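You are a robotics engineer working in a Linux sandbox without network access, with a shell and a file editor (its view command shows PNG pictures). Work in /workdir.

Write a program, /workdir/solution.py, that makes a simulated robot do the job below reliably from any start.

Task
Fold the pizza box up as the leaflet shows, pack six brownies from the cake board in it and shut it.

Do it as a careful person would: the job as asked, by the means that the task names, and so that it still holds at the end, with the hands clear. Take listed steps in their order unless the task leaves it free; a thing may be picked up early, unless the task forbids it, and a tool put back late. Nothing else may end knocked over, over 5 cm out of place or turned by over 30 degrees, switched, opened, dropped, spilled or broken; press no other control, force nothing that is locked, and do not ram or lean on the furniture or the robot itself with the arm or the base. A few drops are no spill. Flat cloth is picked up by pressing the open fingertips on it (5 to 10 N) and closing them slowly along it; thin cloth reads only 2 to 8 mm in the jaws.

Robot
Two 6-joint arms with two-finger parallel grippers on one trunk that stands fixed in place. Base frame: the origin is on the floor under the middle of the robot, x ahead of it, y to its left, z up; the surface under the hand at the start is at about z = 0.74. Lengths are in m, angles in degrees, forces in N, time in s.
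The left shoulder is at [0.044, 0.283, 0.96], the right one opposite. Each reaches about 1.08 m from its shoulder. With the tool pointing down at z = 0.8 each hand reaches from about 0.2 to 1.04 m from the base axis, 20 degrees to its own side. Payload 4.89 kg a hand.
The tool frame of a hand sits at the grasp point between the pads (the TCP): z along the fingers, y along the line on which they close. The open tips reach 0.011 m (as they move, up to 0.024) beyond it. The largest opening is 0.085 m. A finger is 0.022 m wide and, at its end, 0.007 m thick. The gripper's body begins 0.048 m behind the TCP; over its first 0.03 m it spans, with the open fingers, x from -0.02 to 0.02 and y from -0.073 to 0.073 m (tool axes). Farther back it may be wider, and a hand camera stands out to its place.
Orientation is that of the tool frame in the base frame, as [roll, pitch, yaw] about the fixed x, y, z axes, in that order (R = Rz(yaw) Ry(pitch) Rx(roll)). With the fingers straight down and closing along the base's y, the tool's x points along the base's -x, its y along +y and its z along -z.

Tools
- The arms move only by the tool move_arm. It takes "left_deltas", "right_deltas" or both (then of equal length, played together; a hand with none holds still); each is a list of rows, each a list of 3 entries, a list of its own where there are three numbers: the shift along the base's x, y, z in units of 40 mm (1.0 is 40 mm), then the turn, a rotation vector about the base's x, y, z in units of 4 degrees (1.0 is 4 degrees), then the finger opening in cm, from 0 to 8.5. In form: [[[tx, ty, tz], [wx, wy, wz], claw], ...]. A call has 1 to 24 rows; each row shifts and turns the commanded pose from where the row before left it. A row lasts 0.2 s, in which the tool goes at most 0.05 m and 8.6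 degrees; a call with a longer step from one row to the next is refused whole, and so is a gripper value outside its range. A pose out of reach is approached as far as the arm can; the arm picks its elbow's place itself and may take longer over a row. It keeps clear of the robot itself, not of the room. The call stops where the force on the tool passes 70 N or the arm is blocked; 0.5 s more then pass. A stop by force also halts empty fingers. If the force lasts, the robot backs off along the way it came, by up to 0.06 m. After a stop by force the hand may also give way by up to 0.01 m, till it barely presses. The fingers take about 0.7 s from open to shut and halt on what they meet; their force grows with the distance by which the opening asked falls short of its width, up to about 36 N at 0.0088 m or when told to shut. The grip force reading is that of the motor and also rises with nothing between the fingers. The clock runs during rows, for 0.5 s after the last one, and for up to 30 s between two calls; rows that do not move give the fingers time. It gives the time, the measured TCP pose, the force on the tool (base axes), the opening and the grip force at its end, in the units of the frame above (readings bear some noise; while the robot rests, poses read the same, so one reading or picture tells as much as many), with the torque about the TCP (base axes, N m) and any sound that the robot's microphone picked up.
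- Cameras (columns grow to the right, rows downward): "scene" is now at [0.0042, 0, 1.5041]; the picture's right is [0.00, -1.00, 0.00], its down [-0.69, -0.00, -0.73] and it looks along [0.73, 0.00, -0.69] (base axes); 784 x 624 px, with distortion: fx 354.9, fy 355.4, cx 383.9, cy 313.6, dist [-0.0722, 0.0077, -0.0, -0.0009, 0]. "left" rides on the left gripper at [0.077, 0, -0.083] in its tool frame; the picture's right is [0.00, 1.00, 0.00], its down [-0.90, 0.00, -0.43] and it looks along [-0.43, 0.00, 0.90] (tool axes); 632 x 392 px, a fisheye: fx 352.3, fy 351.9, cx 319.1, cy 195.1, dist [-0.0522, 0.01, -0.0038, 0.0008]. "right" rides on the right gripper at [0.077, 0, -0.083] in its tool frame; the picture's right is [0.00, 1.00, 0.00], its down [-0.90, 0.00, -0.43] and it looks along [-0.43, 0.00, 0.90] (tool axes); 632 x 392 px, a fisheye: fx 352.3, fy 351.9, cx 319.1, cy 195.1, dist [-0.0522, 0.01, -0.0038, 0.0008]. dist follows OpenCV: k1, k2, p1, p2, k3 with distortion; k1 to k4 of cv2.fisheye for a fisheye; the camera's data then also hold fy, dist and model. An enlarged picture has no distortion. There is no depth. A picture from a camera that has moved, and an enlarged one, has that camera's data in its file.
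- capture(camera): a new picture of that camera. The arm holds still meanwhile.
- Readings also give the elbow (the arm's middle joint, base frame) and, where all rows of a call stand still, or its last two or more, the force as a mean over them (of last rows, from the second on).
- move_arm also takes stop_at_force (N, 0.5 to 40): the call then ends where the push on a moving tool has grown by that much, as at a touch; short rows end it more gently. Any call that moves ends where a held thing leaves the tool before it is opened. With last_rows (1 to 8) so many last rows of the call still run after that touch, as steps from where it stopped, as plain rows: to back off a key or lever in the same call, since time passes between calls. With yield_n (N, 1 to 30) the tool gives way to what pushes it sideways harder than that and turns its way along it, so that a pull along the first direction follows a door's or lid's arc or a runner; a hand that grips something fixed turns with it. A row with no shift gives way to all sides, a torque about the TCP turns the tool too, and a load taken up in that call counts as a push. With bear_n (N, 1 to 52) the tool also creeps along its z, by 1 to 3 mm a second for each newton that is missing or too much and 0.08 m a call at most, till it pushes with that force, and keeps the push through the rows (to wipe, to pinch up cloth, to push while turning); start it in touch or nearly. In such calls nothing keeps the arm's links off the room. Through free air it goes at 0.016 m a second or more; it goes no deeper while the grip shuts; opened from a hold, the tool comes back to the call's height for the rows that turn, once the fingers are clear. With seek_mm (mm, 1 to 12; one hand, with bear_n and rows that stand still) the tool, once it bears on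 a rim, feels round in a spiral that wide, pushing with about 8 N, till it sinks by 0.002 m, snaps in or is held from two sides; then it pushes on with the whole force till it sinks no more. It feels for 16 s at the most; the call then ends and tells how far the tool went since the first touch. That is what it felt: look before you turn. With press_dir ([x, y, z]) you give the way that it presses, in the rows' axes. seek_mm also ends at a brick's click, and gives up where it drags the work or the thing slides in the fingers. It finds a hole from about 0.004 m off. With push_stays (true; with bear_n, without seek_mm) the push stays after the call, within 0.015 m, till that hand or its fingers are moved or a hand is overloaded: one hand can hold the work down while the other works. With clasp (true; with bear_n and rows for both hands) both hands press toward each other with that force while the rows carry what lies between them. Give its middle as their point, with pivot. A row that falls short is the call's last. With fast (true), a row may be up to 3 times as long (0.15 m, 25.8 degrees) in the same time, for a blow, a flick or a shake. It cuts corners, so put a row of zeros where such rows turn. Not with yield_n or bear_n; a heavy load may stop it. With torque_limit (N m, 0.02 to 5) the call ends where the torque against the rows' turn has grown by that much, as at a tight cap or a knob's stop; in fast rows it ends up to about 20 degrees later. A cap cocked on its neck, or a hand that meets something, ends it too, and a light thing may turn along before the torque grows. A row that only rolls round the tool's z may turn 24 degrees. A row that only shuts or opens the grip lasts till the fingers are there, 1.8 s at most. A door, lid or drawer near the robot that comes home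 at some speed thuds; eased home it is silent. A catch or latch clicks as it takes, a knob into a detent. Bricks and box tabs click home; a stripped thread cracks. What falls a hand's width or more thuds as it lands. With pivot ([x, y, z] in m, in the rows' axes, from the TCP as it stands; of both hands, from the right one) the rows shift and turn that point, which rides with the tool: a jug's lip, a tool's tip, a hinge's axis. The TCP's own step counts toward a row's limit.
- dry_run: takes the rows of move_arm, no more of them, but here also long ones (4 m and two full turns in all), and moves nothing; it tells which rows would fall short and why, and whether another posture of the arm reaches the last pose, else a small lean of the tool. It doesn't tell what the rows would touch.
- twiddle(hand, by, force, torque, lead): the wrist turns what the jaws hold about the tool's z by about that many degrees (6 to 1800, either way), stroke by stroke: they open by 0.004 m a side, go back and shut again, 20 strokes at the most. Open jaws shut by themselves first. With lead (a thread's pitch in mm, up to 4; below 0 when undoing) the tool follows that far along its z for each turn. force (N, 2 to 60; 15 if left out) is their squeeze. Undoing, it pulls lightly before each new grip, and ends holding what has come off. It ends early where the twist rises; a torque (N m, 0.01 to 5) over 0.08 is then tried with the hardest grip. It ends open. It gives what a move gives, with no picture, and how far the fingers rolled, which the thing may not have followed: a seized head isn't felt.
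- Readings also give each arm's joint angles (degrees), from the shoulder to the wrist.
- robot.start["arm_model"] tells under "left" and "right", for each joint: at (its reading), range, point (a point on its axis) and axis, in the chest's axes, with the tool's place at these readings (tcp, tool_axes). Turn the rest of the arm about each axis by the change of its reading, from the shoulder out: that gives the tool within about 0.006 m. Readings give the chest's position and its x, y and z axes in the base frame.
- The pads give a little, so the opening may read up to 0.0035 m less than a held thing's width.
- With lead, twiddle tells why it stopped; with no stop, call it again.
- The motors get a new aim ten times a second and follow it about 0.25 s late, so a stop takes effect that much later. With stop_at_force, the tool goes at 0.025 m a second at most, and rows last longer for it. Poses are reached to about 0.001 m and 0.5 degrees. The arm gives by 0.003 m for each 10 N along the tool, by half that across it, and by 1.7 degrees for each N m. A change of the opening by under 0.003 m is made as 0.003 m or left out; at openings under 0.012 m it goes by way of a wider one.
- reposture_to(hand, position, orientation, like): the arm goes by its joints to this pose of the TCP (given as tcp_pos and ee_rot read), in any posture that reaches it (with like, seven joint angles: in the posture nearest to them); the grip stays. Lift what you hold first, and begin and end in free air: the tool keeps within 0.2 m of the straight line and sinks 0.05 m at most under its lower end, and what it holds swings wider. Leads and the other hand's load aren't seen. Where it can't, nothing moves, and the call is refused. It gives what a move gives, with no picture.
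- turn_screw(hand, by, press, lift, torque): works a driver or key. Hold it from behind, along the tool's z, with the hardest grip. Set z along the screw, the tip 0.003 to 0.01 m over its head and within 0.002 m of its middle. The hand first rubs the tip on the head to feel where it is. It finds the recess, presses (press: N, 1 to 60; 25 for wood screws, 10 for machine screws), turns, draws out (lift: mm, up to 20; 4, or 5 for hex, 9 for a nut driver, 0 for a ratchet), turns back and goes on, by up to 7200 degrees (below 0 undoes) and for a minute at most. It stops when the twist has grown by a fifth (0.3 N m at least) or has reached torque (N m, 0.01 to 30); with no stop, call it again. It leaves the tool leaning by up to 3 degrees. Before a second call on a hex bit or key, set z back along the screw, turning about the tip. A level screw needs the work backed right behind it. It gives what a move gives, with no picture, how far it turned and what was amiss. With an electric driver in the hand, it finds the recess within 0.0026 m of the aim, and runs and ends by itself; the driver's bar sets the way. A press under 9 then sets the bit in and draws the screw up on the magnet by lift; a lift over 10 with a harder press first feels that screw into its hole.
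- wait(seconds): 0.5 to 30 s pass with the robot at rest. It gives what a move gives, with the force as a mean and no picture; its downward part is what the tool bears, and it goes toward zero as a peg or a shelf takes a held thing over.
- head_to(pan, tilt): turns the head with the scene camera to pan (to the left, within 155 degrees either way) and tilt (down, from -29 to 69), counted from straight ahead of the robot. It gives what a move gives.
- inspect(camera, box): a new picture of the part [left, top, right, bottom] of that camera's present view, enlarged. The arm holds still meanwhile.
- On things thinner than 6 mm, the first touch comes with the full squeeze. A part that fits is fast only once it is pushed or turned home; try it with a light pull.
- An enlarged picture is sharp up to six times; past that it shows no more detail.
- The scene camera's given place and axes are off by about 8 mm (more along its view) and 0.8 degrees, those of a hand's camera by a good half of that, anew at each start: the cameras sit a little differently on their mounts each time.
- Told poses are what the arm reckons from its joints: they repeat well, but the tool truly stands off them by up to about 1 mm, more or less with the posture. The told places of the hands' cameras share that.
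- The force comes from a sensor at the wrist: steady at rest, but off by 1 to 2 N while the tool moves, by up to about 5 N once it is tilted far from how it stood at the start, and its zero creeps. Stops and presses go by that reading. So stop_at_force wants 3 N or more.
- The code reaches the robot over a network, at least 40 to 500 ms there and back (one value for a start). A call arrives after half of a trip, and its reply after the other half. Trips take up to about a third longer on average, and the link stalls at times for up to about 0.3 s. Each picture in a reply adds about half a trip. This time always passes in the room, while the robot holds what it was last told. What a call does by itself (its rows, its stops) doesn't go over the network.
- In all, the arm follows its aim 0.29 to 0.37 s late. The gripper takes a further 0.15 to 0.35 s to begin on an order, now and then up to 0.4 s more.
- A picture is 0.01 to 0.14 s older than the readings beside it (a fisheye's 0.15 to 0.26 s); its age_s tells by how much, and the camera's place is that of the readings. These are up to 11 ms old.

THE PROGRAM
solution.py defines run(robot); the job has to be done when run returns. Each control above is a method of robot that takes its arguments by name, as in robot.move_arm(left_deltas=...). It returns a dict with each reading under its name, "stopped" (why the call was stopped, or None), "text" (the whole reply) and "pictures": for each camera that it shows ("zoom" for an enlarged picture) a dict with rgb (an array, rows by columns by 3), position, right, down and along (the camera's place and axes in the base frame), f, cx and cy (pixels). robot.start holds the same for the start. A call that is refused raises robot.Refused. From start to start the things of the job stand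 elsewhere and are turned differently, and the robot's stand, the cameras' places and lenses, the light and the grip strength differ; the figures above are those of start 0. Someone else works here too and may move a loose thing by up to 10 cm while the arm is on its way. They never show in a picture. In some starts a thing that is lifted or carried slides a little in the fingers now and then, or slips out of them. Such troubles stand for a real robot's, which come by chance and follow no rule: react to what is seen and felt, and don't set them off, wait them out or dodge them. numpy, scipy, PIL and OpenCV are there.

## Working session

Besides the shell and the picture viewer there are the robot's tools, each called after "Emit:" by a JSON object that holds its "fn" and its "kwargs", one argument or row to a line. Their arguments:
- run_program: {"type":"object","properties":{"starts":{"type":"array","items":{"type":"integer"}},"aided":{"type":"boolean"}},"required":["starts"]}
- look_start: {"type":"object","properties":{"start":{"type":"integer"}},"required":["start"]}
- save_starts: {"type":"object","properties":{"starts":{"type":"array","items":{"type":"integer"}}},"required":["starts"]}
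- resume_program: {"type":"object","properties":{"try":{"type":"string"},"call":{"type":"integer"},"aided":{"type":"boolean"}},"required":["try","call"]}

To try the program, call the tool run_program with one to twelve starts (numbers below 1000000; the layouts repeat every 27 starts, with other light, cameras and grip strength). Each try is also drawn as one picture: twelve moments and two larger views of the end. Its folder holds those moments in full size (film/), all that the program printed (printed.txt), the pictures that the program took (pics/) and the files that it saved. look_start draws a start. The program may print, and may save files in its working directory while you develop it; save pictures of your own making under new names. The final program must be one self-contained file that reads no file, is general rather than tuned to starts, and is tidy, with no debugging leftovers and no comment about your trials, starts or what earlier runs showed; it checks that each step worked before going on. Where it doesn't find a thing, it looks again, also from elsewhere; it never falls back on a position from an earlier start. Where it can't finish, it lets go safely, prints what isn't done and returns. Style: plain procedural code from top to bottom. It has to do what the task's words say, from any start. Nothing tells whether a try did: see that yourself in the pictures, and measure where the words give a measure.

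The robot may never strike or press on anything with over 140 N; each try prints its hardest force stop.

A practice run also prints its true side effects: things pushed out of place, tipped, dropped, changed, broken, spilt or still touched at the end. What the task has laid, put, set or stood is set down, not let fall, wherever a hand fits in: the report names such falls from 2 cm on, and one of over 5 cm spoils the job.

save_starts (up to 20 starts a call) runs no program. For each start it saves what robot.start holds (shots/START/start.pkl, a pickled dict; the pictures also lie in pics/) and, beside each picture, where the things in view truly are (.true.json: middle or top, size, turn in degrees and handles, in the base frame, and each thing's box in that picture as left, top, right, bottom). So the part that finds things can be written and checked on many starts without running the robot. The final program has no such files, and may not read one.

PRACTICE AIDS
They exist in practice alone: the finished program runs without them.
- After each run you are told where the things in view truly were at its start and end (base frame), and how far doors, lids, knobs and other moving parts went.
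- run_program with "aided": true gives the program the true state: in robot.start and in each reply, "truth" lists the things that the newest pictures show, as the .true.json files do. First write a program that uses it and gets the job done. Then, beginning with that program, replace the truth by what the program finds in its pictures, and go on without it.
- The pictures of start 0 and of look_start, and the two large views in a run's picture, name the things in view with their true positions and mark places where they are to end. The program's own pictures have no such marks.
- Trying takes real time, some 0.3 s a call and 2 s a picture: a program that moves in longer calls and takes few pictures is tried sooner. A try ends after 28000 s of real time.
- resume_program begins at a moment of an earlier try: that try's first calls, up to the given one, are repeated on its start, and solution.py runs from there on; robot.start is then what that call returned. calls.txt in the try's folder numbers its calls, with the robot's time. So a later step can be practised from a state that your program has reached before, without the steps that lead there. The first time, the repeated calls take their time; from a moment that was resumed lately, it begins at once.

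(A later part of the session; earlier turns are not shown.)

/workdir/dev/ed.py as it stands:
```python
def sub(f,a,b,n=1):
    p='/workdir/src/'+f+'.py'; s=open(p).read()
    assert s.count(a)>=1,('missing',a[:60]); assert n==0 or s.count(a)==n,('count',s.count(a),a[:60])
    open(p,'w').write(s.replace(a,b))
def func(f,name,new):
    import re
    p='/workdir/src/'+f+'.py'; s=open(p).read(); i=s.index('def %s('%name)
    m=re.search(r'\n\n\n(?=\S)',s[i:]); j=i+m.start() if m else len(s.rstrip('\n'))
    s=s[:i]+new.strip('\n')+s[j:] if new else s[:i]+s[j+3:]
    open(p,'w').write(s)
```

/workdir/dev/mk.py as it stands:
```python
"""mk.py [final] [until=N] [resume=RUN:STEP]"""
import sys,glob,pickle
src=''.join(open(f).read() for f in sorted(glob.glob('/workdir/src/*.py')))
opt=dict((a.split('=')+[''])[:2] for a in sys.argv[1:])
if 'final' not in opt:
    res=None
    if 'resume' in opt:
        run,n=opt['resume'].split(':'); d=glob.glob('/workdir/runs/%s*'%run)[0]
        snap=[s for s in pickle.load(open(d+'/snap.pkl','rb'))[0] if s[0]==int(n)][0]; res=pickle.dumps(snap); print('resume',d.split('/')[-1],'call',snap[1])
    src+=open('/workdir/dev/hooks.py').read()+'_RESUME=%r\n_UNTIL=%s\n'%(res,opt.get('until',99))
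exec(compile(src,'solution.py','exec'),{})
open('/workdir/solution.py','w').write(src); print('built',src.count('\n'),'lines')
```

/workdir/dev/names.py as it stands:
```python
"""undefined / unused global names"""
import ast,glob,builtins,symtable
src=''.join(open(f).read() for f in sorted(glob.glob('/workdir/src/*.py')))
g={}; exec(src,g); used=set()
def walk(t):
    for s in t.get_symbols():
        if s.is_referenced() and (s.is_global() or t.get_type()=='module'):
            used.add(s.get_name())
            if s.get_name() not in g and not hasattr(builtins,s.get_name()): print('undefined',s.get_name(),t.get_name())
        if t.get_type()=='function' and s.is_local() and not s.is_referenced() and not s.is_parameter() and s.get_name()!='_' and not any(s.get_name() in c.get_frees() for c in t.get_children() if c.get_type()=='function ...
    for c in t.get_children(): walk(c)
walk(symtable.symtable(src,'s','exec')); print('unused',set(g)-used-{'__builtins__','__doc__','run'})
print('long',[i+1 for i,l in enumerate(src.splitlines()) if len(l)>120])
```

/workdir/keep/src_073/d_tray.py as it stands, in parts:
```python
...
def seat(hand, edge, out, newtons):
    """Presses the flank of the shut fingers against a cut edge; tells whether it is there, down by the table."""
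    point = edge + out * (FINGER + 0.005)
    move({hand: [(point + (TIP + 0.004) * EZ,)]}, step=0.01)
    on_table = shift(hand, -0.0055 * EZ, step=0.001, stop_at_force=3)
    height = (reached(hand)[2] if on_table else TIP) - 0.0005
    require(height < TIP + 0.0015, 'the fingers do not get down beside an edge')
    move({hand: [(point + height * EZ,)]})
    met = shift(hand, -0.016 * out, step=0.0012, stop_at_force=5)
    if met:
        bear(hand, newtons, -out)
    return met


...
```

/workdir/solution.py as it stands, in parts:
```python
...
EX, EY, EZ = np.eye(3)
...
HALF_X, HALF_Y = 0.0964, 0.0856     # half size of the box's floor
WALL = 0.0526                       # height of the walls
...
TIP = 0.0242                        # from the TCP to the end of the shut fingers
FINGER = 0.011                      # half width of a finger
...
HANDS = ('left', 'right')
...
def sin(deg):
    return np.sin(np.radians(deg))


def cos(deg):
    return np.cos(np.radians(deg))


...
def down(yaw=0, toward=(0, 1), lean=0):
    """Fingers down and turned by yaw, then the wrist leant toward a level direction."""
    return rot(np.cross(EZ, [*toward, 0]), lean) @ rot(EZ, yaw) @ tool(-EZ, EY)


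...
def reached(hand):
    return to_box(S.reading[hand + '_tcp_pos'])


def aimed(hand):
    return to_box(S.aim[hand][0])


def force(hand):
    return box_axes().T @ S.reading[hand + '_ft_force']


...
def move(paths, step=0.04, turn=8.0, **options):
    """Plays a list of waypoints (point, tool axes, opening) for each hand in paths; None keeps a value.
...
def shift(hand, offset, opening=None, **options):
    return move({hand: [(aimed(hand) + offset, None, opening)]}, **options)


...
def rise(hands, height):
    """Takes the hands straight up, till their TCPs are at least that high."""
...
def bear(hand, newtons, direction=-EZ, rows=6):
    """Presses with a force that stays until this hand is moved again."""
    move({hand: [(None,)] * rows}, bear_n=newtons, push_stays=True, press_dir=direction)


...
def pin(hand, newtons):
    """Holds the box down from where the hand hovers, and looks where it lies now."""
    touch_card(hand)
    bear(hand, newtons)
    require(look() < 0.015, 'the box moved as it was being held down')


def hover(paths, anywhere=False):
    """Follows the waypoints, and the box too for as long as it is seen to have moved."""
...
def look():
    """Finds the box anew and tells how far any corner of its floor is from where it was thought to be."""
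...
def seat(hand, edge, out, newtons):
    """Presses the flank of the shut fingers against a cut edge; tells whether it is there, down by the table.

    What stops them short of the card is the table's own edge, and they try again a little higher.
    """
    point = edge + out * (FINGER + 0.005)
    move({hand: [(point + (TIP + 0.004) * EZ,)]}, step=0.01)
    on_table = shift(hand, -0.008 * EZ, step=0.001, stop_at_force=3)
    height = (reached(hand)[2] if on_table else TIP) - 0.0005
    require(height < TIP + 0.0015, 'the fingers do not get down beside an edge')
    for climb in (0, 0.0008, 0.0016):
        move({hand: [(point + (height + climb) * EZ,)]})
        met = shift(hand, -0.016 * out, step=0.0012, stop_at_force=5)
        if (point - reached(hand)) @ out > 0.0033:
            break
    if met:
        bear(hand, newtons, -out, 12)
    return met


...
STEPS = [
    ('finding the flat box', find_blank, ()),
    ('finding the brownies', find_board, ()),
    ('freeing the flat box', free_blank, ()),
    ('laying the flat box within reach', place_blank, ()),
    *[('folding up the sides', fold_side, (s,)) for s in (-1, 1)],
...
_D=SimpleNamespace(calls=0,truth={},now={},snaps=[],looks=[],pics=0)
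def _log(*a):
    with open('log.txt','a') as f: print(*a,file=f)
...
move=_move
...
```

```bash
cd /workdir && cat dev/xp.py; cat > dev/x20.py <<'E'

def _side_angle(s):
    t=_D.now.get('left side' if s<0 else 'right side'); return t['now'] if t else float('nan')
def _seat(edge,out,newtons,rows,turn):
    hand='left'; point = edge + out * (FINGER + 0.006)
    move({hand: [(point + (TIP + 0.004) * EZ,turn)]}, step=0.01)
    on_table = shift(hand, -0.008 * EZ, step=0.001, stop_at_force=3)
    height = (reached(hand)[2] if on_table else TIP) - 0.0005
    for climb in (0, 0.0008, 0.0016,0.0024):
        move({hand: [(point + (height + climb) * EZ,)]})
        met = shift(hand, -0.016 * out, step=0.0012, stop_at_force=5)
        if (point - reached(hand)) @ out > 0.0043: break
    if met and rows: bear(hand,newtons,-out,rows)
    return met
def xfold(attempt,s):
    y, out = 0.035, s * EX
    holder = down(0, (-0.3 * s - 0.3, -1), 35)
    hover({'left': [((s * 0.17, y, 0.14), down(), 0), ((s * 0.17, y, 0.1), down(), 0)],
           'right': [((-0.01 * s, -0.08, 0.14), holder, 0), ((-0.01 * s, -0.05, 0.1), holder, 0)]},anywhere=True)
    pin('right', 45)
    edge = np.array([s * (HALF_X + WALL), y, 0])
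    move({'left': [(edge + out * (FINGER + 0.005) + 0.035 * EZ,)]})
    V={'base':(16,12,0,5,True),'short':(16,3,0,5,True),'hard':(23,6,0,5,True),'soft':(10,6,0,5,True),'in4':(16,6,-4,5,True),'fast':(16,6,0,2,True),'stiff':(16,6,0,5,False),'in8':(16,6,-8,5,True)}
    for rep in range(4):
        for name,(n,rows,lean,steps,bearing) in V.items():
            turn=down(0,(s,0),lean)
            e=edge-out*0.0004*(-lean)
            met=_seat(e,out,n,rows,turn)
            z0=reached('left')[2]; a0=_side_angle(s); f0=force('left')
            start=aimed('left')-WALL*out
            opt=dict(bear_n=n,press_dir=-out) if bearing else {}
            if not bearing: start=start-out*0.004
            move({'left':[(start+WALL*(out*cos(a)+EZ*sin(a)),) for a in np.linspace(0,13,steps+1)[1:]]},**opt)
            a=_side_angle(s); z=reached('left')[2]
            _log('XP',s,name,'met' if met else 'NOMET','z0 %.1f a0 %.1f F0 %.0f %.0f'%(z0*1000,a0,abs(f0[0]),f0[2]),'| a %.1f slip %.1f F %.0f %.0f'%(a,(z-TIP-WALL*sin(a))*1000,abs(force('left')[0]),force('left')[2]))
            move({'left': [((edge[0] + s * (FINGER + 0.012), y, aimed('left')[2]),)]}, step=0.008)
            if name in('soft','in8'): look()
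    rise(HANDS,0.14)
STEPS[4:6]=[('x',xfold,(-1,)),('x',xfold,(1,))]
E
python3 dev/xp.py dev/x20.py until=6 && tail -3 solution.py && python3 -c "import ast;ast.parse(open('solution.py').read())"
```

```text
"""xp.py FILE : builds solution.py from src + hooks + an experiment that defines run()"""
import sys,glob,subprocess
subprocess.run(['python3','/workdir/dev/mk.py']+sys.argv[2:],check=True)
src=open('/workdir/solution.py').read()+'\n'+open(sys.argv[1]).read()
exec(compile(src,'solution.py','exec'),{}); open('/workdir/solution.py','w').write(src); print('xp ok')
built 1608 lines
xp ok
            if name in('soft','in8'): look()
    rise(HANDS,0.14)
STEPS[4:6]=[('x',xfold,(-1,)),('x',xfold,(1,))]
```

Emit:
{"fn": "run_program", "kwargs": {
  "starts": [115,108],
  "aided": true
}}

```text
start 115: the program ran to its end; ended at 979 s after 612 calls; force stops 0; side effects: none; picture: runs/078_start115/film.png
truly, at the start (base frame, m): pizza box middle [0.785, 0.186, 0.741], turned -14.0 degrees; brownie middle [0.705, -0.18, 0.76], turned -89.0 degrees; pizza box inside top [0.785, 0.188, 0.742], turned -14.0 degrees; brownie middle [0.625, -0.182, 0.76], turned -90.0 degrees; brownie middle [0.623, -0.104, 0.76], turned -85.0 degrees; brownie middle [0.703, -0.102, 0.76], turned -89.0 degrees; brownie middle [0.785, -0.178, 0.76], turned -89.0 degrees; brownie middle [0.783, -0.1, 0.76], turned -85.0 degrees; pizza box left front ear middle [0.638, 0.109, 0.741], turned to -0.0 degrees (shut 90.0, open 0.0); pizza box left side middle [0.666, 0.217, 0.741], turned to 0.0 degrees (shut 90.0, open 0.0); pizza box left back ear middle [0.694, 0.325, 0.741], turned to 0.0 degrees (shut 90.0, open 0.0); folded teal t-shirt middle [0.735, -0.35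, 0.771], turned -89.0 degrees; cake board middle [0.704, -0.141, 0.745], turned -89.0 degrees; folded teal t-shirt middle [0.745, -0.346, 0.75], turned -91.0 degrees; pizza box front wall middle [0.757, 0.078, 0.741], turned to -0.0 degrees (shut 90.0, open 0.0); pizza box wall top middle [0.75, 0.05, 0.741], turned to -0.0 degrees (shut 90.0, open 0.0)
truly, at the end (base frame, m): pizza box middle [0.712, 0.184, 0.741], turned 0.0 degrees; brownie middle [0.705, -0.18, 0.76], turned -89.0 degrees; pizza box inside top [0.712, 0.186, 0.743], turned 0.0 degrees; brownie middle [0.625, -0.182, 0.76], turned -90.0 degrees; brownie middle [0.623, -0.104, 0.76], turned -85.0 degrees; brownie middle [0.703, -0.102, 0.76], turned -89.0 degrees; brownie middle [0.785, -0.178, 0.76], turned -89.0 degrees; brownie middle [0.783, -0.1, 0.76], turned -85.0 degrees; pizza box right side middle [0.834, 0.185, 0.747], turned to 12.5 degrees (shut 90.0, open 0.0); pizza box front wall middle [0.713, 0.072, 0.741], turned to 0.0 degrees (shut 90.0, open 0.0); pizza box right back ear middle [0.834, 0.296, 0.747], turned to 0.0 degrees (shut 90.0, open 0.0); pizza box wall top middle [0.713, 0.043, 0.741], turned to -0.0 degrees (shut 90.0, open 0.0); pizza box inner wall middle [0.713, 0.015, 0.741], turned to -0.0 degrees (shut 90.0, open 0.0); pizza box left side middle [0.59, 0.184, 0.741], turned to 0.0 degrees (shut 90.0, open 0.0); pizza box left front ear middle [0.59, 0.072, 0.741], turned to 0.1 degrees (shut 90.0, open 0.0); pizza box right front ear middle [0.834, 0.073, 0.747], turned to 0.1 degrees (shut 90.0, open 0.0)
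truly, parts that move: pizza box left front ear turns from 90 (shut) to 0 (open) degrees: -0 at the start, -0 to 0.1 on the way, 0.1 at the end; pizza box left side turns from 90 (shut) to 0 (open) degrees: 0 at the start, 0 to 12.6 on the way, 0 at the end; pizza box left back ear turns from 90 (shut) to 0 (open) degrees: 0 at the start, 0 to 0.1 on the way, 0.1 at the end; pizza box front wall turns from 90 (shut) to 0 (open) degrees: -0 at the start, -0 to -0 on the way, 0 at the end; pizza box wall top turns from 90 (shut) to 0 (open) degrees: -0 at the start, -0 to -0 on the way, -0 at the end; pizza box left lid wing turns from 90 (shut) to 0 (open) degrees: 0 at the start, 0 to 0 on the way, 0 at the end; pizza box lid flap turns from 90 (shut) to 0 (open) degrees: 0 at the start, 0 to 0 on the way, 0 at the end; pizza box inner wall turns from 90 (shut) to 0 (open) degrees: -0 at the start, -0 to -0 on the way, -0 at the end
The box is folded, packed with six brownies and shut.

start 108: the program ran to its end; ended at 822 s after 521 calls; force stops 0; side effects: none; picture: runs/078_start108/film.png
truly, at the start (base frame, m): pizza box middle [0.789, 0.133, 0.741], turned -18.0 degrees; brownie middle [0.786, -0.273, 0.76], turned -98.0 degrees; pizza box inside top [0.79, 0.134, 0.742], turned -18.0 degrees; brownie middle [0.795, -0.195, 0.76], turned -97.0 degrees; brownie middle [0.716, -0.185, 0.76], turned -93.0 degrees; brownie middle [0.874, -0.205, 0.76], turned -93.0 degrees; brownie middle [0.706, -0.263, 0.76], turned -99.0 degrees; brownie middle [0.865, -0.282, 0.76], turned -97.0 degrees; pizza box left side middle [0.672, 0.171, 0.741], turned to 0.0 degrees (shut 90.0, open 0.0); pizza box left back ear middle [0.707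, 0.276, 0.741], turned to 0.0 degrees (shut 90.0, open 0.0); pizza box left front ear middle [0.638, 0.064, 0.741], turned to -0.0 degrees (shut 90.0, open 0.0); folded teal t-shirt middle [0.785, -0.45, 0.771], turned -89.0 degrees; pizza box back wall middle [0.824, 0.239, 0.741], turned to -0.0 degrees (shut 90.0, open 0.0); pizza box front wall middle [0.754, 0.026, 0.741], turned to -0.0 degrees (shut 90.0, open 0.0); pizza box wall top middle [0.745, -0.002, 0.741], turned to -0.0 degrees (shut 90.0, open 0.0); pizza box left lid wing middle [0.751, 0.38, 0.741], turned to 0.0 degrees (shut 90.0, open 0.0)
truly, at the end (base frame, m): pizza box middle [0.712, 0.179, 0.741], turned 1.0 degrees; brownie middle [0.786, -0.273, 0.76], turned -98.0 degrees; pizza box inside top [0.712, 0.18, 0.743], turned 1.0 degrees; brownie middle [0.795, -0.195, 0.76], turned -97.0 degrees; brownie middle [0.716, -0.185, 0.76], turned -93.0 degrees; brownie middle [0.874, -0.205, 0.76], turned -93.0 degrees; brownie middle [0.706, -0.263, 0.76], turned -99.0 degrees; brownie middle [0.865, -0.282, 0.76], turned -97.0 degrees; pizza box right side middle [0.834, 0.18, 0.746], turned to 11.1 degrees (shut 90.0, open 0.0); pizza box front wall middle [0.713, 0.067, 0.741], turned to 0.0 degrees (shut 90.0, open 0.0); pizza box right back ear middle [0.833, 0.292, 0.746], turned to 0.1 degrees (shut 90.0, open 0.0); pizza box wall top middle [0.714, 0.038, 0.741], turned to -0.0 degrees (shut 90.0, open 0.0); pizza box inner wall middle [0.714, 0.009, 0.741], turned to -0.0 degrees (shut 90.0, open 0.0); pizza box left side middle [0.59, 0.178, 0.741], turned to 0.0 degrees (shut 90.0, open 0.0); pizza box left front ear middle [0.591, 0.066, 0.741], turned to 0.4 degrees (shut 90.0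, open 0.0); pizza box right front ear middle [0.835, 0.068, 0.746], turned to 0.1 degrees (shut 90.0, open 0.0)
truly, parts that move: pizza box left side turns from 90 (shut) to 0 (open) degrees: 0 at the start, -0.2 to 12.6 on the way, 0 at the end; pizza box left back ear turns from 90 (shut) to 0 (open) degrees: 0 at the start, 0 to 0.3 on the way, 0.2 at the end; pizza box left front ear turns from 90 (shut) to 0 (open) degrees: -0 at the start, -0 to 0.5 on the way, 0.4 at the end; pizza box back wall turns from 90 (shut) to 0 (open) degrees: -0 at the start, -0 to -0 on the way, -0 at the end; pizza box front wall turns from 90 (shut) to 0 (open) degrees: -0 at the start, -0 to -0 on the way, 0 at the end; pizza box wall top turns from 90 (shut) to 0 (open) degrees: -0 at the start, -0 to -0 on the way, -0 at the end; pizza box left lid wing turns from 90 (shut) to 0 (open) degrees: 0 at the start, 0 to 0 on the way, 0 at the end; pizza box inner wall turns from 90 (shut) to 0 (open) degrees: -0 at the start, -0 to -0 on the way, -0 at the end
The box is folded, packed with six brownies and shut.
```

```bash
cd /workdir && python3 - <<'E'
import re,glob,collections
for d in sorted(glob.glob('runs/078_*')):
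    R=collections.defaultdict(list)
    for l in open(d+'/log.txt'):
        if l.startswith('XP'):
            w=l.split(); R[w[1],w[2]].append('%s%s>%s/%s'%('' if w[3]=='met' else '!',w[5],w[13],w[15]))
    print(d)
    for k,v in R.items(): print('  ',*k,' '.join(v))
E
grep -c FAIL runs/078_*/log.txt
```

```text
runs/078_start108
   -1 base 23.9>10.5/-0.3 23.2>12.1/-0.8 22.8>12.5/-1.4 23.2>12.0/-1.2
   -1 short 23.5>11.3/-0.5 22.9>12.0/-1.2 24.0>12.0/-0.3 23.7>11.7/-0.8
   -1 hard 23.8>0.6/10.9 23.4>11.6/-0.9 23.3>11.3/-0.8 23.4>12.4/-0.6
   -1 soft !24.0>-0.2/11.1 23.5>11.7/-1.0 23.3>12.6/-0.7 24.1>11.9/-0.2
   -1 in4 23.6>12.0/-0.4 23.8>11.7/-0.6 24.1>11.9/-0.0 24.9>12.1/0.4
   -1 fast 23.7>11.5/-0.4 23.4>11.6/-0.7 23.3>12.0/-1.2 23.6>11.9/-0.7
   -1 stiff 23.4>11.6/-0.6 23.1>11.0/-0.9 23.8>11.1/-0.2 23.3>11.4/-0.8
   -1 in8 22.9>12.6/-1.5 23.4>12.1/-1.0 23.8>11.7/-0.2 23.7>11.6/-0.6
   1 base 24.2>13.8/-0.5 25.6>19.1/-4.8 25.8>23.8/-8.8 !23.3>24.1/-9.9
   1 short 24.5>14.1/-0.7 24.6>19.7/-5.4 !23.4>23.6/-9.2 26.1>25.5/-9.9
   1 hard 26.1>16.2/-0.5 27.1>23.4/-6.2 27.6>27.8/-9.0 !23.5>27.3/-10.4
   1 soft 24.2>14.2/-2.1 24.0>20.5/-7.3 !23.5>22.7/-10.0 !23.4>23.1/-10.8
   1 in4 26.1>15.3/-1.3 26.9>22.0/-6.7 !24.0>24.5/-9.7 26.3>26.3/-10.0
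   1 fast 25.2>16.0/-2.5 26.2>21.9/-7.6 !23.5>23.2/-10.1 26.4>25.5/-10.6
   1 stiff 25.0>18.8/-2.3 25.3>25.5/-7.7 !23.3>22.9/-10.3 26.5>27.2/-10.4
   1 in8 26.9>18.8/-3.4 27.0>23.9/-7.5 !24.8>24.2/-9.0 !24.9>25.9/-9.8
runs/078_start115
   -1 base 23.6>11.5/-0.5 23.8>12.2/-0.7 23.2>12.4/-1.1 23.6>11.3/-0.6
   -1 short 23.4>11.8/-0.7 23.4>11.8/-0.9 23.3>12.4/-0.9 23.8>12.0/-0.5
   -1 hard 23.7>11.9/-0.2 23.3>11.8/-1.1 23.7>11.8/-0.5 23.4>11.0/-0.7
   -1 soft !23.8>1.3/10.4 24.0>0.3/11.8 23.2>-0.0/10.2 23.7>-0.0/12.1
   -1 in4 23.8>12.6/-0.6 24.3>12.0/0.2 24.5>11.6/0.1 24.5>12.2/0.1
   -1 fast 23.5>11.7/-0.9 23.4>12.2/-1.1 23.6>11.7/-0.6 24.2>0.0/12.2
   -1 stiff 23.9>1.0/11.2 23.2>11.4/-0.6 23.3>10.1/-0.9 23.7>1.0/10.7
   -1 in8 24.5>10.7/-0.6 24.5>10.4/0.4 25.0>11.7/1.1 24.6>11.6/-0.7
   1 base 23.8>13.9/-1.5 24.0>16.4/-3.5 25.3>22.1/-8.2 24.6>25.7/-11.3
   1 short 23.7>13.8/-1.3 24.4>17.2/-4.0 25.0>23.0/-8.8 24.7>25.7/-11.3
   1 hard 24.5>16.1/-1.3 25.4>20.9/-4.5 25.8>26.7/-9.3 26.6>29.0/-11.7
   1 soft 22.8>12.9/-2.4 23.5>18.3/-6.8 24.1>22.9/-10.5 23.5>24.5/-12.1
   1 in4 24.5>15.2/-1.9 25.9>20.3/-5.5 25.6>25.0/-9.9 26.0>27.1/-11.7
   1 fast 23.5>15.5/-2.6 24.8>19.9/-6.7 24.8>23.6/-10.5 25.2>26.2/-12.5
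   1 stiff 23.7>14.6/-1.4 24.4>21.8/-6.9 25.2>27.8/-10.7 25.2>29.5/-12.4
   1 in8 25.8>16.7/-1.9 26.0>21.4/-7.0 26.3>25.7/-10.2 25.9>28.5/-11.6
runs/078_start108/log.txt:0
runs/078_start115/log.txt:0
```

```bash
cd /workdir && for s in 108 115 122 124 238; do echo == $s; grep -E 'fold_side:[0-9]+/arc' runs/077_start$s/log.txt | sed -E 's/ +/ /g; s/\[ /[/g; s/ \]/]/g; s/fold_side:[0-9]+.arc//; s/w0.0//; s/l[bf]e=-?[0-9]+ //g' | cut -c1-150; done
```

```text
== 108
 m 53  l[-132.6 35.7 44.5] F[-1.2 0.8 -0.2]  (r z22.6 F[-3.1 -1.4 44.2]) box(5.4 0.4 -0.5)
 m 61  l[-147.2 34.9 45.2] F[-0.1 0. 0.1]  (r z22.6 F[0.9 -1.5 43.5]) box(2.2 0.5 -0.7)
 m 69  l[-152. 35.7 44.2] F[-17.8 4.9 3.6]  (r z22.6 F[3.9 -1.2 44.1]) ls=24 box(2.8 0.7 -0.3)
 m 77  l[-132.8 34.5 62.5] F[-4.4 -0.1 1.1]  (r z22.6 F[3.4 -1.2 44.6]) ls=61 box(1.4 0.8 0.1)
 m 97  l[151.2 36.2 44.1] F[0.2 -0.2 -0.1]  (r z24.6 F[-8.4 -3.8 45.9]) ls=82 rs=4 box(0.7 1.1 0.5)
 m 105  l[152.3 36.2 46.6] F[11.2 1.1 1.9]  (r z24.6 F[-8.8 -3. 46.]) ls=82 rs=31 box(0.5 0.6 0.3)
 m 113  l[133. 35.8 61.3] F[2.8 0.5 -0.5]  (r z24.6 F[-7.4 -2.6 45.5]) ls=82 rs=63 box(1.0 1.2 0.0)
== 115
 m 55  l[-145.7 35.3 44.4] F[0.3 0.1 0.1]  (r z23.3 F[-0.4 -5.3 43.6]) box(5.0 -0.5 -0.7)
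 m 67  l[-146.6 34.9 45.2] F[-0.3 -0.2 0.2]  (r z23.4 F[1.8 -3.8 44.6]) box(3.3 0.9 -0.6)
 m 79  l[-146. 34.9 44.4] F[0.2 -0.2 0.]  (r z23.2 F[4.9 -3.1 43.6]) ls=3 box(2.8 0.9 -0.2)
 m 91  l[-152.8 35.7 45.3] F[-18.6 5.1 5.4]  (r z23.3 F[7.5 -2.7 42.6]) ls=27 box(1.3 0.9 0.2)
 m 103  l[-133. 34.3 62.4] F[-4. -0.3 0.2]  (r z23.3 F[6.5 -2.6 43.4]) ls=62 box(0.3 0.9 -0.5)
 m 125  l[150.5 35. 43.1] F[0.1 -0.2 0.1]  (r z24.9 F[-6.1 -4.2 44.9]) ls=84 rs=5 box(0.4 0.8 -0.0)
 m 133  l[150.9 35.7 45.9] F[10.6 0.5 2.2]  (r z24.9 F[-6.5 -3.6 44.8]) ls=84 rs=32 box(0.4 0.3 0.8)
 m 141  l[131.5 36.1 60.1] F[3. 0.2 -0.8]  (r z24.8 F[-6.1 -2.9 44.7]) ls=83 rs=64 box(0.7 0.9 0.5)
== 122
 m 53  l[-133.1 35.1 44.2] F[0.1 0.2 0.6]  (r z23.9 F[-3.1 -2.1 43.9]) box(6.3 -0.0 -1.6)
 m 65  l[-123.3 35.8 45.4] F[-0.4 0.4 0.9]  (r z23.9 F[0.6 -1.7 43.]) box(3.9 0.5 -0.3)
 m 77  l[-152.7 36.4 44.1] F[-16.5 4.6 4.1]  (r z23.9 F[3. -2.4 43.6]) ls=23 box(2.5 0.6 -0.6)
 m 89  l[-131.8 34.6 63.1] F[-3.2 0.7 2.6]  (r z23.9 F[2.2 -2.1 44.4]) ls=62 box(1.4 0.5 -0.2)
 m 109  l[151.4 34.4 45.1] F[0.9 1. 0.9]  (r z25.6 F[-10.4 -3.1 45.7]) ls=83 rs=4 box(1.5 1.2 0.1)
 m 117  l[152.5 36. 47.2] F[11.9 1.1 3.2]  (r z25.6 F[-10.8 -3.3 45.7]) ls=83 rs=31 box(0.1 0.9 -0.1)
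 m 125  l[133.3 35.3 60.8] F[3.5 1.7 -0.9]  (r z25.3 F[-10. -2.7 45.5]) ls=83 rs=63 box(1.5 0.5 -0.3)
== 124
 m 53  l[-148.5 36.1 42.9] F[-10.8 3.4 0.]  (r z23.4 F[-0.1 -4.1 44.2]) ls=22 box(6.0 -0.4 -0.9)
 m 61  l[-132.3 35.7 63.2] F[-4. 0.1 0.9]  (r z23.4 F[0.9 -3.4 43.7]) ls=61 box(0.7 -0.0 -0.7)
 m 82  l[150.8 35.8 45.5] F[0.4 -0.6 -0.5]  (r z25.3 F[-8.5 -6. 45.]) ls=85 rs=2 box(0.5 0.8 -0.4)
 m 91  l[152.5 36.5 47.7] F[11.1 0.2 2.1]  (r z25.3 F[-8.4 -4.8 45.3]) ls=85 rs=29 box(-0.8 0.8 0.4)
 m 100  l[131.8 35.1 62.1] F[3.3 0.6 0.]  (r z25.3 F[-7.4 -4. 45.1]) ls=85 rs=61 box(-1.1 0.2 -0.2)
== 238
 m 46  l[-145.5 35.2 45.4] F[0. 0.2 0.]  (r z23.4 F[-1.5 -2.9 42.8]) box(4.4 0.7 -1.2)
 m 58  l[-147.7 34.4 45.2] F[-0.2 0. -0.4]  (r z23.3 F[1.5 -2.4 43.9]) ls=2 box(1.7 0.9 -0.2)
 m 70  l[-152. 35.6 46.2] F[-15.3 3.8 2.8]  (r z23.4 F[4.5 -1.6 42.9]) ls=26 box(1.8 0.8 -0.9)
 m 78  l[-132.9 35.6 61.8] F[-5. -0.8 2.]  (r z23.4 F[4.4 -1.4 43.4]) ls=61 box(0.2 1.0 -0.4)
 m 98  l[148.2 35.5 44.9] F[0.5 0.5 -0.2]  (r z25.0 F[-7. -5.9 45.7]) ls=84 box(-0.1 1.9 -0.0)
 m 106  l[154.8 36.5 47.6] F[12.6 1.7 2.]  (r z25.0 F[-7.3 -5.5 45.7]) ls=84 rs=26 box(1.1 1.3 -0.1)
 m 114  l[133.9 35.3 63.2] F[4.7 0.2 1.9]  (r z25.0 F[-6.5 -4.5 45.6]) ls=84 rs=60 box(0.3 1.1 -0.5)
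```

```bash
cd /workdir && python3 - <<'E'
exec(open('/workdir/dev/ed.py').read())
sub('d_tray',"        bear(hand, newtons, -out, 12)\n","        bear(hand, newtons, -out)\n")
E
rm -rf keep/src_079; cp -r src keep/src_079; python3 dev/mk.py final && wc -l solution.py && grep -nE 'open\(|_log|pickle|HOOK|truth|print\(|TODO|debug' solution.py; grep -n '#' solution.py | grep -v -- '-----' ; python3 dev/names.py | head; python3 -c "import solution; print(len(solution.STEPS))"; tail -14 solution.py; cp solution.py keep/final_079.py
```

```text
built 1501 lines
1501 solution.py
1499:            print(f'Stopped because {trouble}. Not done: {", ".join(undone)}.')
1501:    print('The box is folded, packed with six brownies and shut.')
19:HALF_X, HALF_Y = 0.0964, 0.0856     # half size of the box's floor
20:WALL = 0.0526                       # height of the walls
21:WALL_TOP = 0.0057                   # strip between the front wall and the inner wall
22:INNER_X = 0.0922                    # half width of the inner wall
23:EAR_Y = 0.0827                      # creases of the ears
24:LID, WING_X = 0.1623, 0.092         # length and half width of the lid
26:TIP = 0.0242                        # from the TCP to the end of the shut fingers
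27:FINGER = 0.011                      # half width of a finger
28:GRIP_TIP = 0.0202                   # from the TCP to the fingertips when they hold a brownie
29:WOOD_TONE, CARD_TONE = 0.32, 0.83   # ratio of blue to red, to which all pictures are brought
30:# Place of each brownie on the floor, and the Y at which it is lowered before it goes there.
undefined y top
undefined lowered top
undefined x top
undefined name top
undefined panel top
undefined s top
undefined e top
undefined slot top
unused local corners block
unused local size block
28
            trouble = error
            clear_hands()
    return trouble


def run(robot):
    begin(robot)
    for number, (_, step, arguments) in enumerate(STEPS):
        trouble = carry_out(step, arguments)
        if trouble:
            undone = dict.fromkeys(name for name, _, _ in STEPS[number:])
            print(f'Stopped because {trouble}. Not done: {", ".join(undone)}.')
            return
    print('The box is folded, packed with six brownies and shut.')
```

Emit:
{"fn": "run_program", "kwargs": {
  "starts": [312,300,301,302,303,304]
}}

```text
start 312: the program ran to its end; ended at 164 s after 90 calls; force stops 0; side effects: none; picture: runs/079_start312/film.png
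truly, at the start (base frame, m): pizza box middle [0.767, 0.212, 0.741], turned -4.0 degrees; brownie middle [0.663, -0.136, 0.76], turned -89.0 degrees; pizza box inside top [0.767, 0.213, 0.743], turned -4.0 degrees; brownie middle [0.74, -0.054, 0.76], turned -88.0 degrees; brownie middle [0.743, -0.132, 0.76], turned -88.0 degrees; brownie middle [0.823, -0.129, 0.76], turned -88.0 degrees; brownie middle [0.66, -0.058, 0.76], turned -84.0 degrees; brownie middle [0.82, -0.051, 0.76], turned -84.0 degrees; folded teal t-shirt middle [0.735, -0.3, 0.771], turned -89.0 degrees; folded teal t-shirt middle [0.745, -0.296, 0.75], turned -91.0 degrees; pizza box left side middle [0.645, 0.221, 0.741], turned to 0.4 degrees (shut 90.0, open 0.0); pizza box left front ear middle [0.637, 0.109, 0.741], turned to 0.0 degrees (shut 90.0, open 0.0); cake board middle [0.742, -0.093, 0.745], turned -88.0 degrees; pizza box left back ear middle [0.653, 0.332, 0.742], turned to 0.3 degrees (shut 90.0, open 0.0); pizza box front wall middle [0.759, 0.1, 0.741], turned to -0.0 degrees (shut 90.0, open 0.0); pizza box wall top middle [0.756, 0.071, 0.741], turned to 0.0 degrees (shut 90.0, open 0.0)
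truly, at the end (base frame, m): pizza box middle [0.762, 0.222, 0.741], turned -10.0 degrees; brownie middle [0.663, -0.136, 0.76], turned -89.0 degrees; pizza box inside top [0.762, 0.223, 0.743], turned -10.0 degrees; brownie middle [0.74, -0.054, 0.76], turned -88.0 degrees; brownie middle [0.743, -0.132, 0.76], turned -88.0 degrees; brownie middle [0.823, -0.129, 0.76], turned -88.0 degrees; brownie middle [0.66, -0.058, 0.76], turned -84.0 degrees; brownie middle [0.82, -0.051, 0.76], turned -84.0 degrees; pizza box left lid wing middle [0.69, 0.461, 0.743], turned to -0.0 degrees (shut 90.0, open 0.0); pizza box left back ear middle [0.661, 0.353, 0.742], turned to 0.3 degrees (shut 90.0, open 0.0); folded teal t-shirt middle [0.735, -0.3, 0.771], turned -89.0 degrees; pizza box lid flap middle [0.818, 0.54, 0.744], turned to -0.9 degrees (shut 90.0, open 0.0); folded teal t-shirt middle [0.745, -0.296, 0.75], turned -91.0 degrees; pizza box lid middle [0.8, 0.438, 0.743], turned to 0.2 degrees (shut 90.0, open 0.0); pizza box back wall middle [0.781, 0.332, 0.742], turned to 0.6 degrees (shut 90.0, open 0.0); pizza box left side middle [0.641, 0.243, 0.741], turned to 0.4 degrees (shut 90.0, open 0.0)
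truly, parts that move: pizza box left side turns from 90 (shut) to 0 (open) degrees: 0.4 at the start, 0.4 to 0.4 on the way, 0.4 at the end; pizza box left front ear turns from 90 (shut) to 0 (open) degrees: 0 at the start, 0 to 0 on the way, 0 at the end; pizza box left back ear turns from 90 (shut) to 0 (open) degrees: 0.3 at the start, 0.3 to 0.3 on the way, 0.3 at the end; pizza box front wall turns from 90 (shut) to 0 (open) degrees: -0 at the start, -0 to 0.1 on the way, 0.1 at the end; pizza box wall top turns from 90 (shut) to 0 (open) degrees: 0 at the start, 0 to 0 on the way, 0 at the end; pizza box left lid wing turns from 90 (shut) to 0 (open) degrees: -0 at the start, -0 to -0 on the way, -0 at the end; pizza box lid flap turns from 90 (shut) to 0 (open) degrees: -0.4 at the start, -0.9 to -0.4 on the way, -0.9 at the end; pizza box lid turns from 90 (shut) to 0 (open) degrees: 0.9 at the start, -0.2 to 1.1 on the way, 0.2 at the end
Stopped because the leaflet stands on the flat box. Not done: freeing the flat box, laying the flat box within reach, folding up the sides, folding in the ears, raising the front wall, creasing the inner wall, rolling the front wall over, tucking in the back ears, raising the lid, folding in the wings, folding in the flap, bringing the box to the board, packing the brownies, tucking in the wings, shutting the lid.

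start 300: the program ran to its end; ended at 857 s after 512 calls; force stops 0; side effects: none; picture: runs/079_start300/film.png
truly, at the start (base frame, m): pizza box middle [0.749, 0.19, 0.741], turned 8.0 degrees; brownie middle [0.688, -0.129, 0.76], turned -95.0 degrees; pizza box inside top [0.749, 0.191, 0.742], turned 8.0 degrees; brownie middle [0.768, -0.135, 0.76], turned -94.0 degrees; brownie middle [0.614, -0.046, 0.76], turned -90.0 degrees; brownie middle [0.774, -0.057, 0.76], turned -91.0 degrees; brownie middle [0.694, -0.051, 0.76], turned -94.0 degrees; brownie middle [0.609, -0.123, 0.76], turned -96.0 degrees; pizza box left back ear middle [0.612, 0.283, 0.741], turned to 0.0 degrees (shut 90.0, open 0.0); pizza box left side middle [0.628, 0.172, 0.741], turned to 0.0 degrees (shut 90.0, open 0.0); pizza box left lid wing middle [0.606, 0.395, 0.741], turned to 0.0 degrees (shut 90.0, open 0.0); folded teal t-shirt middle [0.735, -0.299, 0.771], turned -89.0 degrees; pizza box back wall middle [0.733, 0.301, 0.741], turned to -0.0 degrees (shut 90.0, open 0.0); folded teal t-shirt middle [0.745, -0.295, 0.75], turned -91.0 degrees; pizza box lid middle [0.718, 0.407, 0.741], turned to 0.0 degrees (shut 90.0, open 0.0); pizza box left front ear middle [0.644, 0.062, 0.741], turned to -0.0 degrees (shut 90.0, open 0.0)
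truly, at the end (base frame, m): pizza box middle [0.703, 0.102, 0.741], turned -1.0 degrees; brownie middle [0.736, 0.156, 0.752], turned -91.0 degrees; pizza box inside top [0.703, 0.104, 0.742], turned -1.0 degrees; brownie middle [0.669, 0.158, 0.752], turned -91.0 degrees; brownie middle [0.734, 0.108, 0.752], turned -90.0 degrees; brownie middle [0.669, 0.109, 0.752], turned -90.0 degrees; brownie middle [0.733, 0.059, 0.752], turned -90.0 degrees; brownie middle [0.668, 0.061, 0.752], turned -91.0 degrees; folded teal t-shirt middle [0.735, -0.299, 0.771], turned -89.0 degrees; folded teal t-shirt middle [0.745, -0.295, 0.75], turned -91.0 degrees
truly, parts that move: pizza box left back ear turns from 90 (shut) to 0 (open) degrees: 0 at the start, -76.6 to 172 on the way, 90 at the end; pizza box left side turns from 90 (shut) to 0 (open) degrees: 0 at the start, 0 to 161.7 on the way, 89.4 at the end; pizza box left lid wing turns from 90 (shut) to 0 (open) degrees: 0 at the start, 0 to 109.2 on the way, 88 at the end; pizza box back wall turns from 90 (shut) to 0 (open) degrees: -0 at the start, -1 to 90.5 on the way, 90.3 at the end; pizza box lid turns from 90 (shut) to 0 (open) degrees: 0 at the start, -0.8 to 91.9 on the way, 91.9 at the end; pizza box left front ear turns from 90 (shut) to 0 (open) degrees: -0 at the start, -76.6 to 158.2 on the way, 89.6 at the end; pizza box lid flap turns from 90 (shut) to 0 (open) degrees: 0 at the start, 0 to 125.5 on the way, 88.4 at the end; pizza box right lid wing turns from 90 (shut) to 0 (open) degrees: 0 at the start, 0 to 109.8 on the way, 88 at the end
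The box is folded, packed with six brownies and shut.

start 301: the program ran to its end; ended at 838 s after 501 calls; force stops 0; side effects: none; picture: runs/079_start301/film.png
truly, at the start (base frame, m): pizza box middle [0.784, 0.187, 0.741], turned 7.0 degrees; brownie middle [0.85, -0.183, 0.76], turned -96.0 degrees; pizza box inside top [0.784, 0.189, 0.742], turned 7.0 degrees; brownie middle [0.691, -0.166, 0.76], turned -98.0 degrees; brownie middle [0.699, -0.089, 0.76], turned -92.0 degrees; brownie middle [0.779, -0.097, 0.76], turned -96.0 degrees; brownie middle [0.858, -0.105, 0.76], turned -93.0 degrees; brownie middle [0.771, -0.175, 0.76], turned -97.0 degrees; pizza box left side middle [0.663, 0.173, 0.741], turned to 0.0 degrees (shut 90.0, open 0.0); pizza box left back ear middle [0.65, 0.284, 0.741], turned to 0.0 degrees (shut 90.0, open 0.0); pizza box left front ear middle [0.676, 0.062, 0.741], turned to -0.0 degrees (shut 90.0, open 0.0); pizza box left lid wing middle [0.646, 0.396, 0.741], turned to 0.0 degrees (shut 90.0, open 0.0); pizza box back wall middle [0.771, 0.298, 0.741], turned to -0.0 degrees (shut 90.0, open 0.0); pizza box front wall middle [0.797, 0.076, 0.741], turned to -0.0 degrees (shut 90.0, open 0.0); pizza box wall top middle [0.801, 0.047, 0.741], turned to -0.0 degrees (shut 90.0, open 0.0); pizza box inner wall middle [0.804, 0.018, 0.741], turned to -0.0 degrees (shut 90.0, open 0.0)
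truly, at the end (base frame, m): pizza box middle [0.726, 0.062, 0.741], turned -1.0 degrees; pizza box inside top [0.726, 0.064, 0.742], turned -1.0 degrees; brownie middle [0.759, 0.068, 0.752], turned -90.0 degrees; brownie middle [0.759, 0.02, 0.752], turned -90.0 degrees; folded teal t-shirt middle [0.785, -0.35, 0.771], turned -89.0 degrees; folded teal t-shirt middle [0.795, -0.346, 0.75], turned -91.0 degrees
truly, parts that move: pizza box left side turns from 90 (shut) to 0 (open) degrees: 0 at the start, -0.1 to 160.6 on the way, 89.4 at the end; pizza box left back ear turns from 90 (shut) to 0 (open) degrees: 0 at the start, -72.5 to 170.5 on the way, 90 at the end; pizza box left front ear turns from 90 (shut) to 0 (open) degrees: -0 at the start, -72.5 to 158.2 on the way, 89.6 at the end; pizza box left lid wing turns from 90 (shut) to 0 (open) degrees: 0 at the start, 0 to 110 on the way, 88 at the end; pizza box back wall turns from 90 (shut) to 0 (open) degrees: -0 at the start, -0.9 to 90.5 on the way, 90.3 at the end; pizza box front wall turns from 90 (shut) to 0 (open) degrees: -0 at the start, -3.2 to 90.7 on the way, 89.5 at the end; pizza box wall top turns from 90 (shut) to 0 (open) degrees: -0 at the start, -0.1 to 91.3 on the way, 84.8 at the end; pizza box inner wall turns from 90 (shut) to 0 (open) degrees: -0 at the start, -0 to 126.5 on the way, 94.4 at the end
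The box is folded, packed with six brownies and shut.

start 302: the program ran to its end; ended at 1020 s after 541 calls; force stops 0; side effects: none; picture: runs/079_start302/film.png
truly, at the start (base frame, m): pizza box middle [0.81, 0.323, 0.741], turned 11.0 degrees; brownie middle [0.802, -0.085, 0.76], turned -91.0 degrees; pizza box inside top [0.809, 0.325, 0.742], turned 11.0 degrees; brownie middle [0.642, -0.083, 0.76], turned -93.0 degrees; brownie middle [0.722, -0.084, 0.76], turned -91.0 degrees; brownie middle [0.643, -0.005, 0.76], turned -87.0 degrees; brownie middle [0.723, -0.006, 0.76], turned -91.0 degrees; brownie middle [0.803, -0.007, 0.76], turned -87.0 degrees; folded teal t-shirt middle [0.735, -0.25, 0.771], turned -89.0 degrees; folded teal t-shirt middle [0.745, -0.246, 0.75], turned -91.0 degrees; pizza box left side middle [0.689, 0.301, 0.741], turned to 0.0 degrees (shut 90.0, open 0.0); pizza box left back ear middle [0.669, 0.41, 0.741], turned to 0.0 degrees (shut 90.0, open 0.0); pizza box left front ear middle [0.71, 0.191, 0.741], turned to -0.0 degrees (shut 90.0, open 0.0); pizza box left lid wing middle [0.658, 0.522, 0.741], turned to 0.0 degrees (shut 90.0, open 0.0); cake board middle [0.722, -0.045, 0.745], turned -91.0 degrees; pizza box back wall middle [0.789, 0.434, 0.741], turned to -0.0 degrees (shut 90.0, open 0.0)
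truly, at the end (base frame, m): pizza box middle [0.702, 0.139, 0.741], turned -1.0 degrees; brownie middle [0.734, 0.195, 0.752], turned -90.0 degrees; pizza box inside top [0.702, 0.141, 0.742], turned -1.0 degrees; brownie middle [0.669, 0.195, 0.752], turned -91.0 degrees; brownie middle [0.735, 0.146, 0.752], turned -90.0 degrees; brownie middle [0.668, 0.146, 0.752], turned -91.0 degrees; brownie middle [0.734, 0.097, 0.752], turned -90.0 degrees; brownie middle [0.669, 0.098, 0.752], turned -90.0 degrees; folded teal t-shirt middle [0.735, -0.25, 0.771], turned -89.0 degrees; folded teal t-shirt middle [0.745, -0.246, 0.75], turned -91.0 degrees; pizza box left back ear middle [0.635, 0.222, 0.767], turned to 91.4 degrees (shut 90.0, open 0.0)
truly, parts that move: pizza box left side turns from 90 (shut) to 0 (open) degrees: 0 at the start, 0 to 160.4 on the way, 89.8 at the end; pizza box left back ear turns from 90 (shut) to 0 (open) degrees: 0 at the start, -71.9 to 172 on the way, 91.4 at the end; pizza box left front ear turns from 90 (shut) to 0 (open) degrees: -0 at the start, -72 to 156 on the way, 89.6 at the end; pizza box left lid wing turns from 90 (shut) to 0 (open) degrees: 0 at the start, 0 to 109.1 on the way, 88 at the end; pizza box back wall turns from 90 (shut) to 0 (open) degrees: -0 at the start, -1.1 to 90.5 on the way, 90.4 at the end; pizza box lid turns from 90 (shut) to 0 (open) degrees: 0 at the start, -0.4 to 92 on the way, 92 at the end; pizza box lid flap turns from 90 (shut) to 0 (open) degrees: 0 at the start, -0.6 to 124.1 on the way, 88.3 at the end; pizza box front wall turns from 90 (shut) to 0 (open) degrees: -0 at the start, -3.2 to 90.6 on the way, 89.5 at the end
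The box is folded, packed with six brownies and shut.

start 303: the program ran to its end; ended at 847 s after 520 calls; force stops 0; side effects: none; picture: runs/079_start303/film.png
truly, at the start (base frame, m): pizza box middle [0.77, 0.167, 0.741], turned -30.0 degrees; brownie middle [0.804, -0.132, 0.76], turned -87.0 degrees; pizza box inside top [0.77, 0.168, 0.742], turned -30.0 degrees; brownie middle [0.644, -0.132, 0.76], turned -86.0 degrees; brownie middle [0.724, -0.21, 0.76], turned -91.0 degrees; brownie middle [0.804, -0.21, 0.76], turned -90.0 degrees; brownie middle [0.724, -0.132, 0.76], turned -90.0 degrees; brownie middle [0.644, -0.21, 0.76], turned -92.0 degrees; folded teal t-shirt middle [0.735, -0.399, 0.771], turned -89.0 degrees; folded teal t-shirt middle [0.745, -0.395, 0.75], turned -91.0 degrees; pizza box left front ear middle [0.608, 0.13, 0.741], turned to -0.0 degrees (shut 90.0, open 0.0); pizza box left side middle [0.663, 0.228, 0.741], turned to 0.0 degrees (shut 90.0, open 0.0); cake board middle [0.724, -0.171, 0.745], turned -90.0 degrees; pizza box left back ear middle [0.719, 0.324, 0.741], turned to 0.0 degrees (shut 90.0, open 0.0); pizza box front wall middle [0.714, 0.07, 0.741], turned to -0.0 degrees (shut 90.0, open 0.0); pizza box wall top middle [0.7, 0.044, 0.741], turned to -0.0 degrees (shut 90.0, open 0.0)
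truly, at the end (base frame, m): pizza box middle [0.704, 0.013, 0.741], turned 0.0 degrees; brownie middle [0.736, 0.066, 0.752], turned -90.0 degrees; pizza box inside top [0.704, 0.014, 0.742], turned 0.0 degrees; brownie middle [0.737, -0.031, 0.752], turned -90.0 degrees; brownie middle [0.671, -0.03, 0.752], turned -90.0 degrees; folded teal t-shirt middle [0.735, -0.399, 0.771], turned -89.0 degrees; folded teal t-shirt middle [0.745, -0.395, 0.75], turned -91.0 degrees
truly, parts that move: pizza box left front ear turns from 90 (shut) to 0 (open) degrees: -0 at the start, -75.5 to 156.8 on the way, 89.6 at the end; pizza box left side turns from 90 (shut) to 0 (open) degrees: 0 at the start, 0 to 161.4 on the way, 89.4 at the end; pizza box left back ear turns from 90 (shut) to 0 (open) degrees: 0 at the start, -75.4 to 172 on the way, 90 at the end; pizza box front wall turns from 90 (shut) to 0 (open) degrees: -0 at the start, -3.6 to 90.6 on the way, 89.5 at the end; pizza box wall top turns from 90 (shut) to 0 (open) degrees: -0 at the start, -0.1 to 91.5 on the way, 85.6 at the end; pizza box left lid wing turns from 90 (shut) to 0 (open) degrees: 0 at the start, 0 to 109.1 on the way, 88 at the end; pizza box inner wall turns from 90 (shut) to 0 (open) degrees: -0 at the start, -0 to 116.4 on the way, 93.6 at the end; pizza box right front ear turns from 90 (shut) to 0 (open) degrees: -0 at the start, -68.4 to 157 on the way, 89.6 at the end
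The box is folded, packed with six brownies and shut.

start 304: the program ran to its end; ended at 964 s after 521 calls; force stops 0; side effects: none; picture: runs/079_start304/film.png
truly, at the start (base frame, m): pizza box middle [0.785, 0.186, 0.741], turned -14.0 degrees; brownie middle [0.705, -0.18, 0.76], turned -89.0 degrees; pizza box inside top [0.785, 0.188, 0.742], turned -14.0 degrees; brownie middle [0.625, -0.182, 0.76], turned -90.0 degrees; brownie middle [0.623, -0.104, 0.76], turned -85.0 degrees; brownie middle [0.703, -0.102, 0.76], turned -89.0 degrees; brownie middle [0.785, -0.178, 0.76], turned -89.0 degrees; brownie middle [0.783, -0.1, 0.76], turned -85.0 degrees; folded teal t-shirt middle [0.735, -0.35, 0.771], turned -89.0 degrees; folded teal t-shirt middle [0.745, -0.346, 0.75], turned -91.0 degrees; cake board middle [0.704, -0.141, 0.745], turned -89.0 degrees; pizza box left front ear middle [0.638, 0.109, 0.741], turned to -0.0 degrees (shut 90.0, open 0.0); pizza box left side middle [0.666, 0.217, 0.741], turned to 0.0 degrees (shut 90.0, open 0.0); pizza box front wall middle [0.757, 0.078, 0.741], turned to -0.0 degrees (shut 90.0, open 0.0); pizza box wall top middle [0.75, 0.05, 0.741], turned to -0.0 degrees (shut 90.0, open 0.0); pizza box left back ear middle [0.694, 0.325, 0.741], turned to 0.0 degrees (shut 90.0, open 0.0)
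truly, at the end (base frame, m): pizza box middle [0.7, 0.049, 0.741], turned -1.0 degrees; brownie middle [0.732, 0.102, 0.752], turned -90.0 degrees; pizza box inside top [0.7, 0.05, 0.742], turned -1.0 degrees; brownie middle [0.666, 0.101, 0.752], turned -90.0 degrees; brownie middle [0.732, 0.055, 0.752], turned -90.0 degrees; brownie middle [0.665, 0.054, 0.752], turned -90.0 degrees; brownie middle [0.732, 0.006, 0.752], turned -90.0 degrees; brownie middle [0.666, 0.006, 0.752], turned -90.0 degrees; folded teal t-shirt middle [0.735, -0.35, 0.771], turned -89.0 degrees; folded teal t-shirt middle [0.745, -0.346, 0.75], turned -91.0 degrees
truly, parts that move: pizza box left front ear turns from 90 (shut) to 0 (open) degrees: -0 at the start, -72.3 to 158.3 on the way, 89.6 at the end; pizza box left side turns from 90 (shut) to 0 (open) degrees: 0 at the start, 0 to 160.5 on the way, 90.9 at the end; pizza box front wall turns from 90 (shut) to 0 (open) degrees: -0 at the start, -3.8 to 90.6 on the way, 89.5 at the end; pizza box wall top turns from 90 (shut) to 0 (open) degrees: -0 at the start, -0.1 to 92.5 on the way, 85.8 at the end; pizza box left back ear turns from 90 (shut) to 0 (open) degrees: 0 at the start, -72.2 to 172 on the way, 91.8 at the end; pizza box left lid wing turns from 90 (shut) to 0 (open) degrees: 0 at the start, -0.1 to 109.4 on the way, 88.2 at the end; pizza box lid flap turns from 90 (shut) to 0 (open) degrees: 0 at the start, -0.1 to 124.7 on the way, 87.2 at the end; pizza box lid turns from 90 (shut) to 0 (open) degrees: 0 at the start, 0 to 92.9 on the way, 92.9 at the end
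The box is folded, packed with six brownies and shut.
```

```bash
cd /workdir; ls runs/079_start303/film | head -20
```

```text
00_0s.png
01_38s.png
02_73s.png
03_97s.png
04_137s.png
05_193s.png
06_273s.png
07_381s.png
08_533s.png
09_623s.png
10_728s.png
11_847s.png
```

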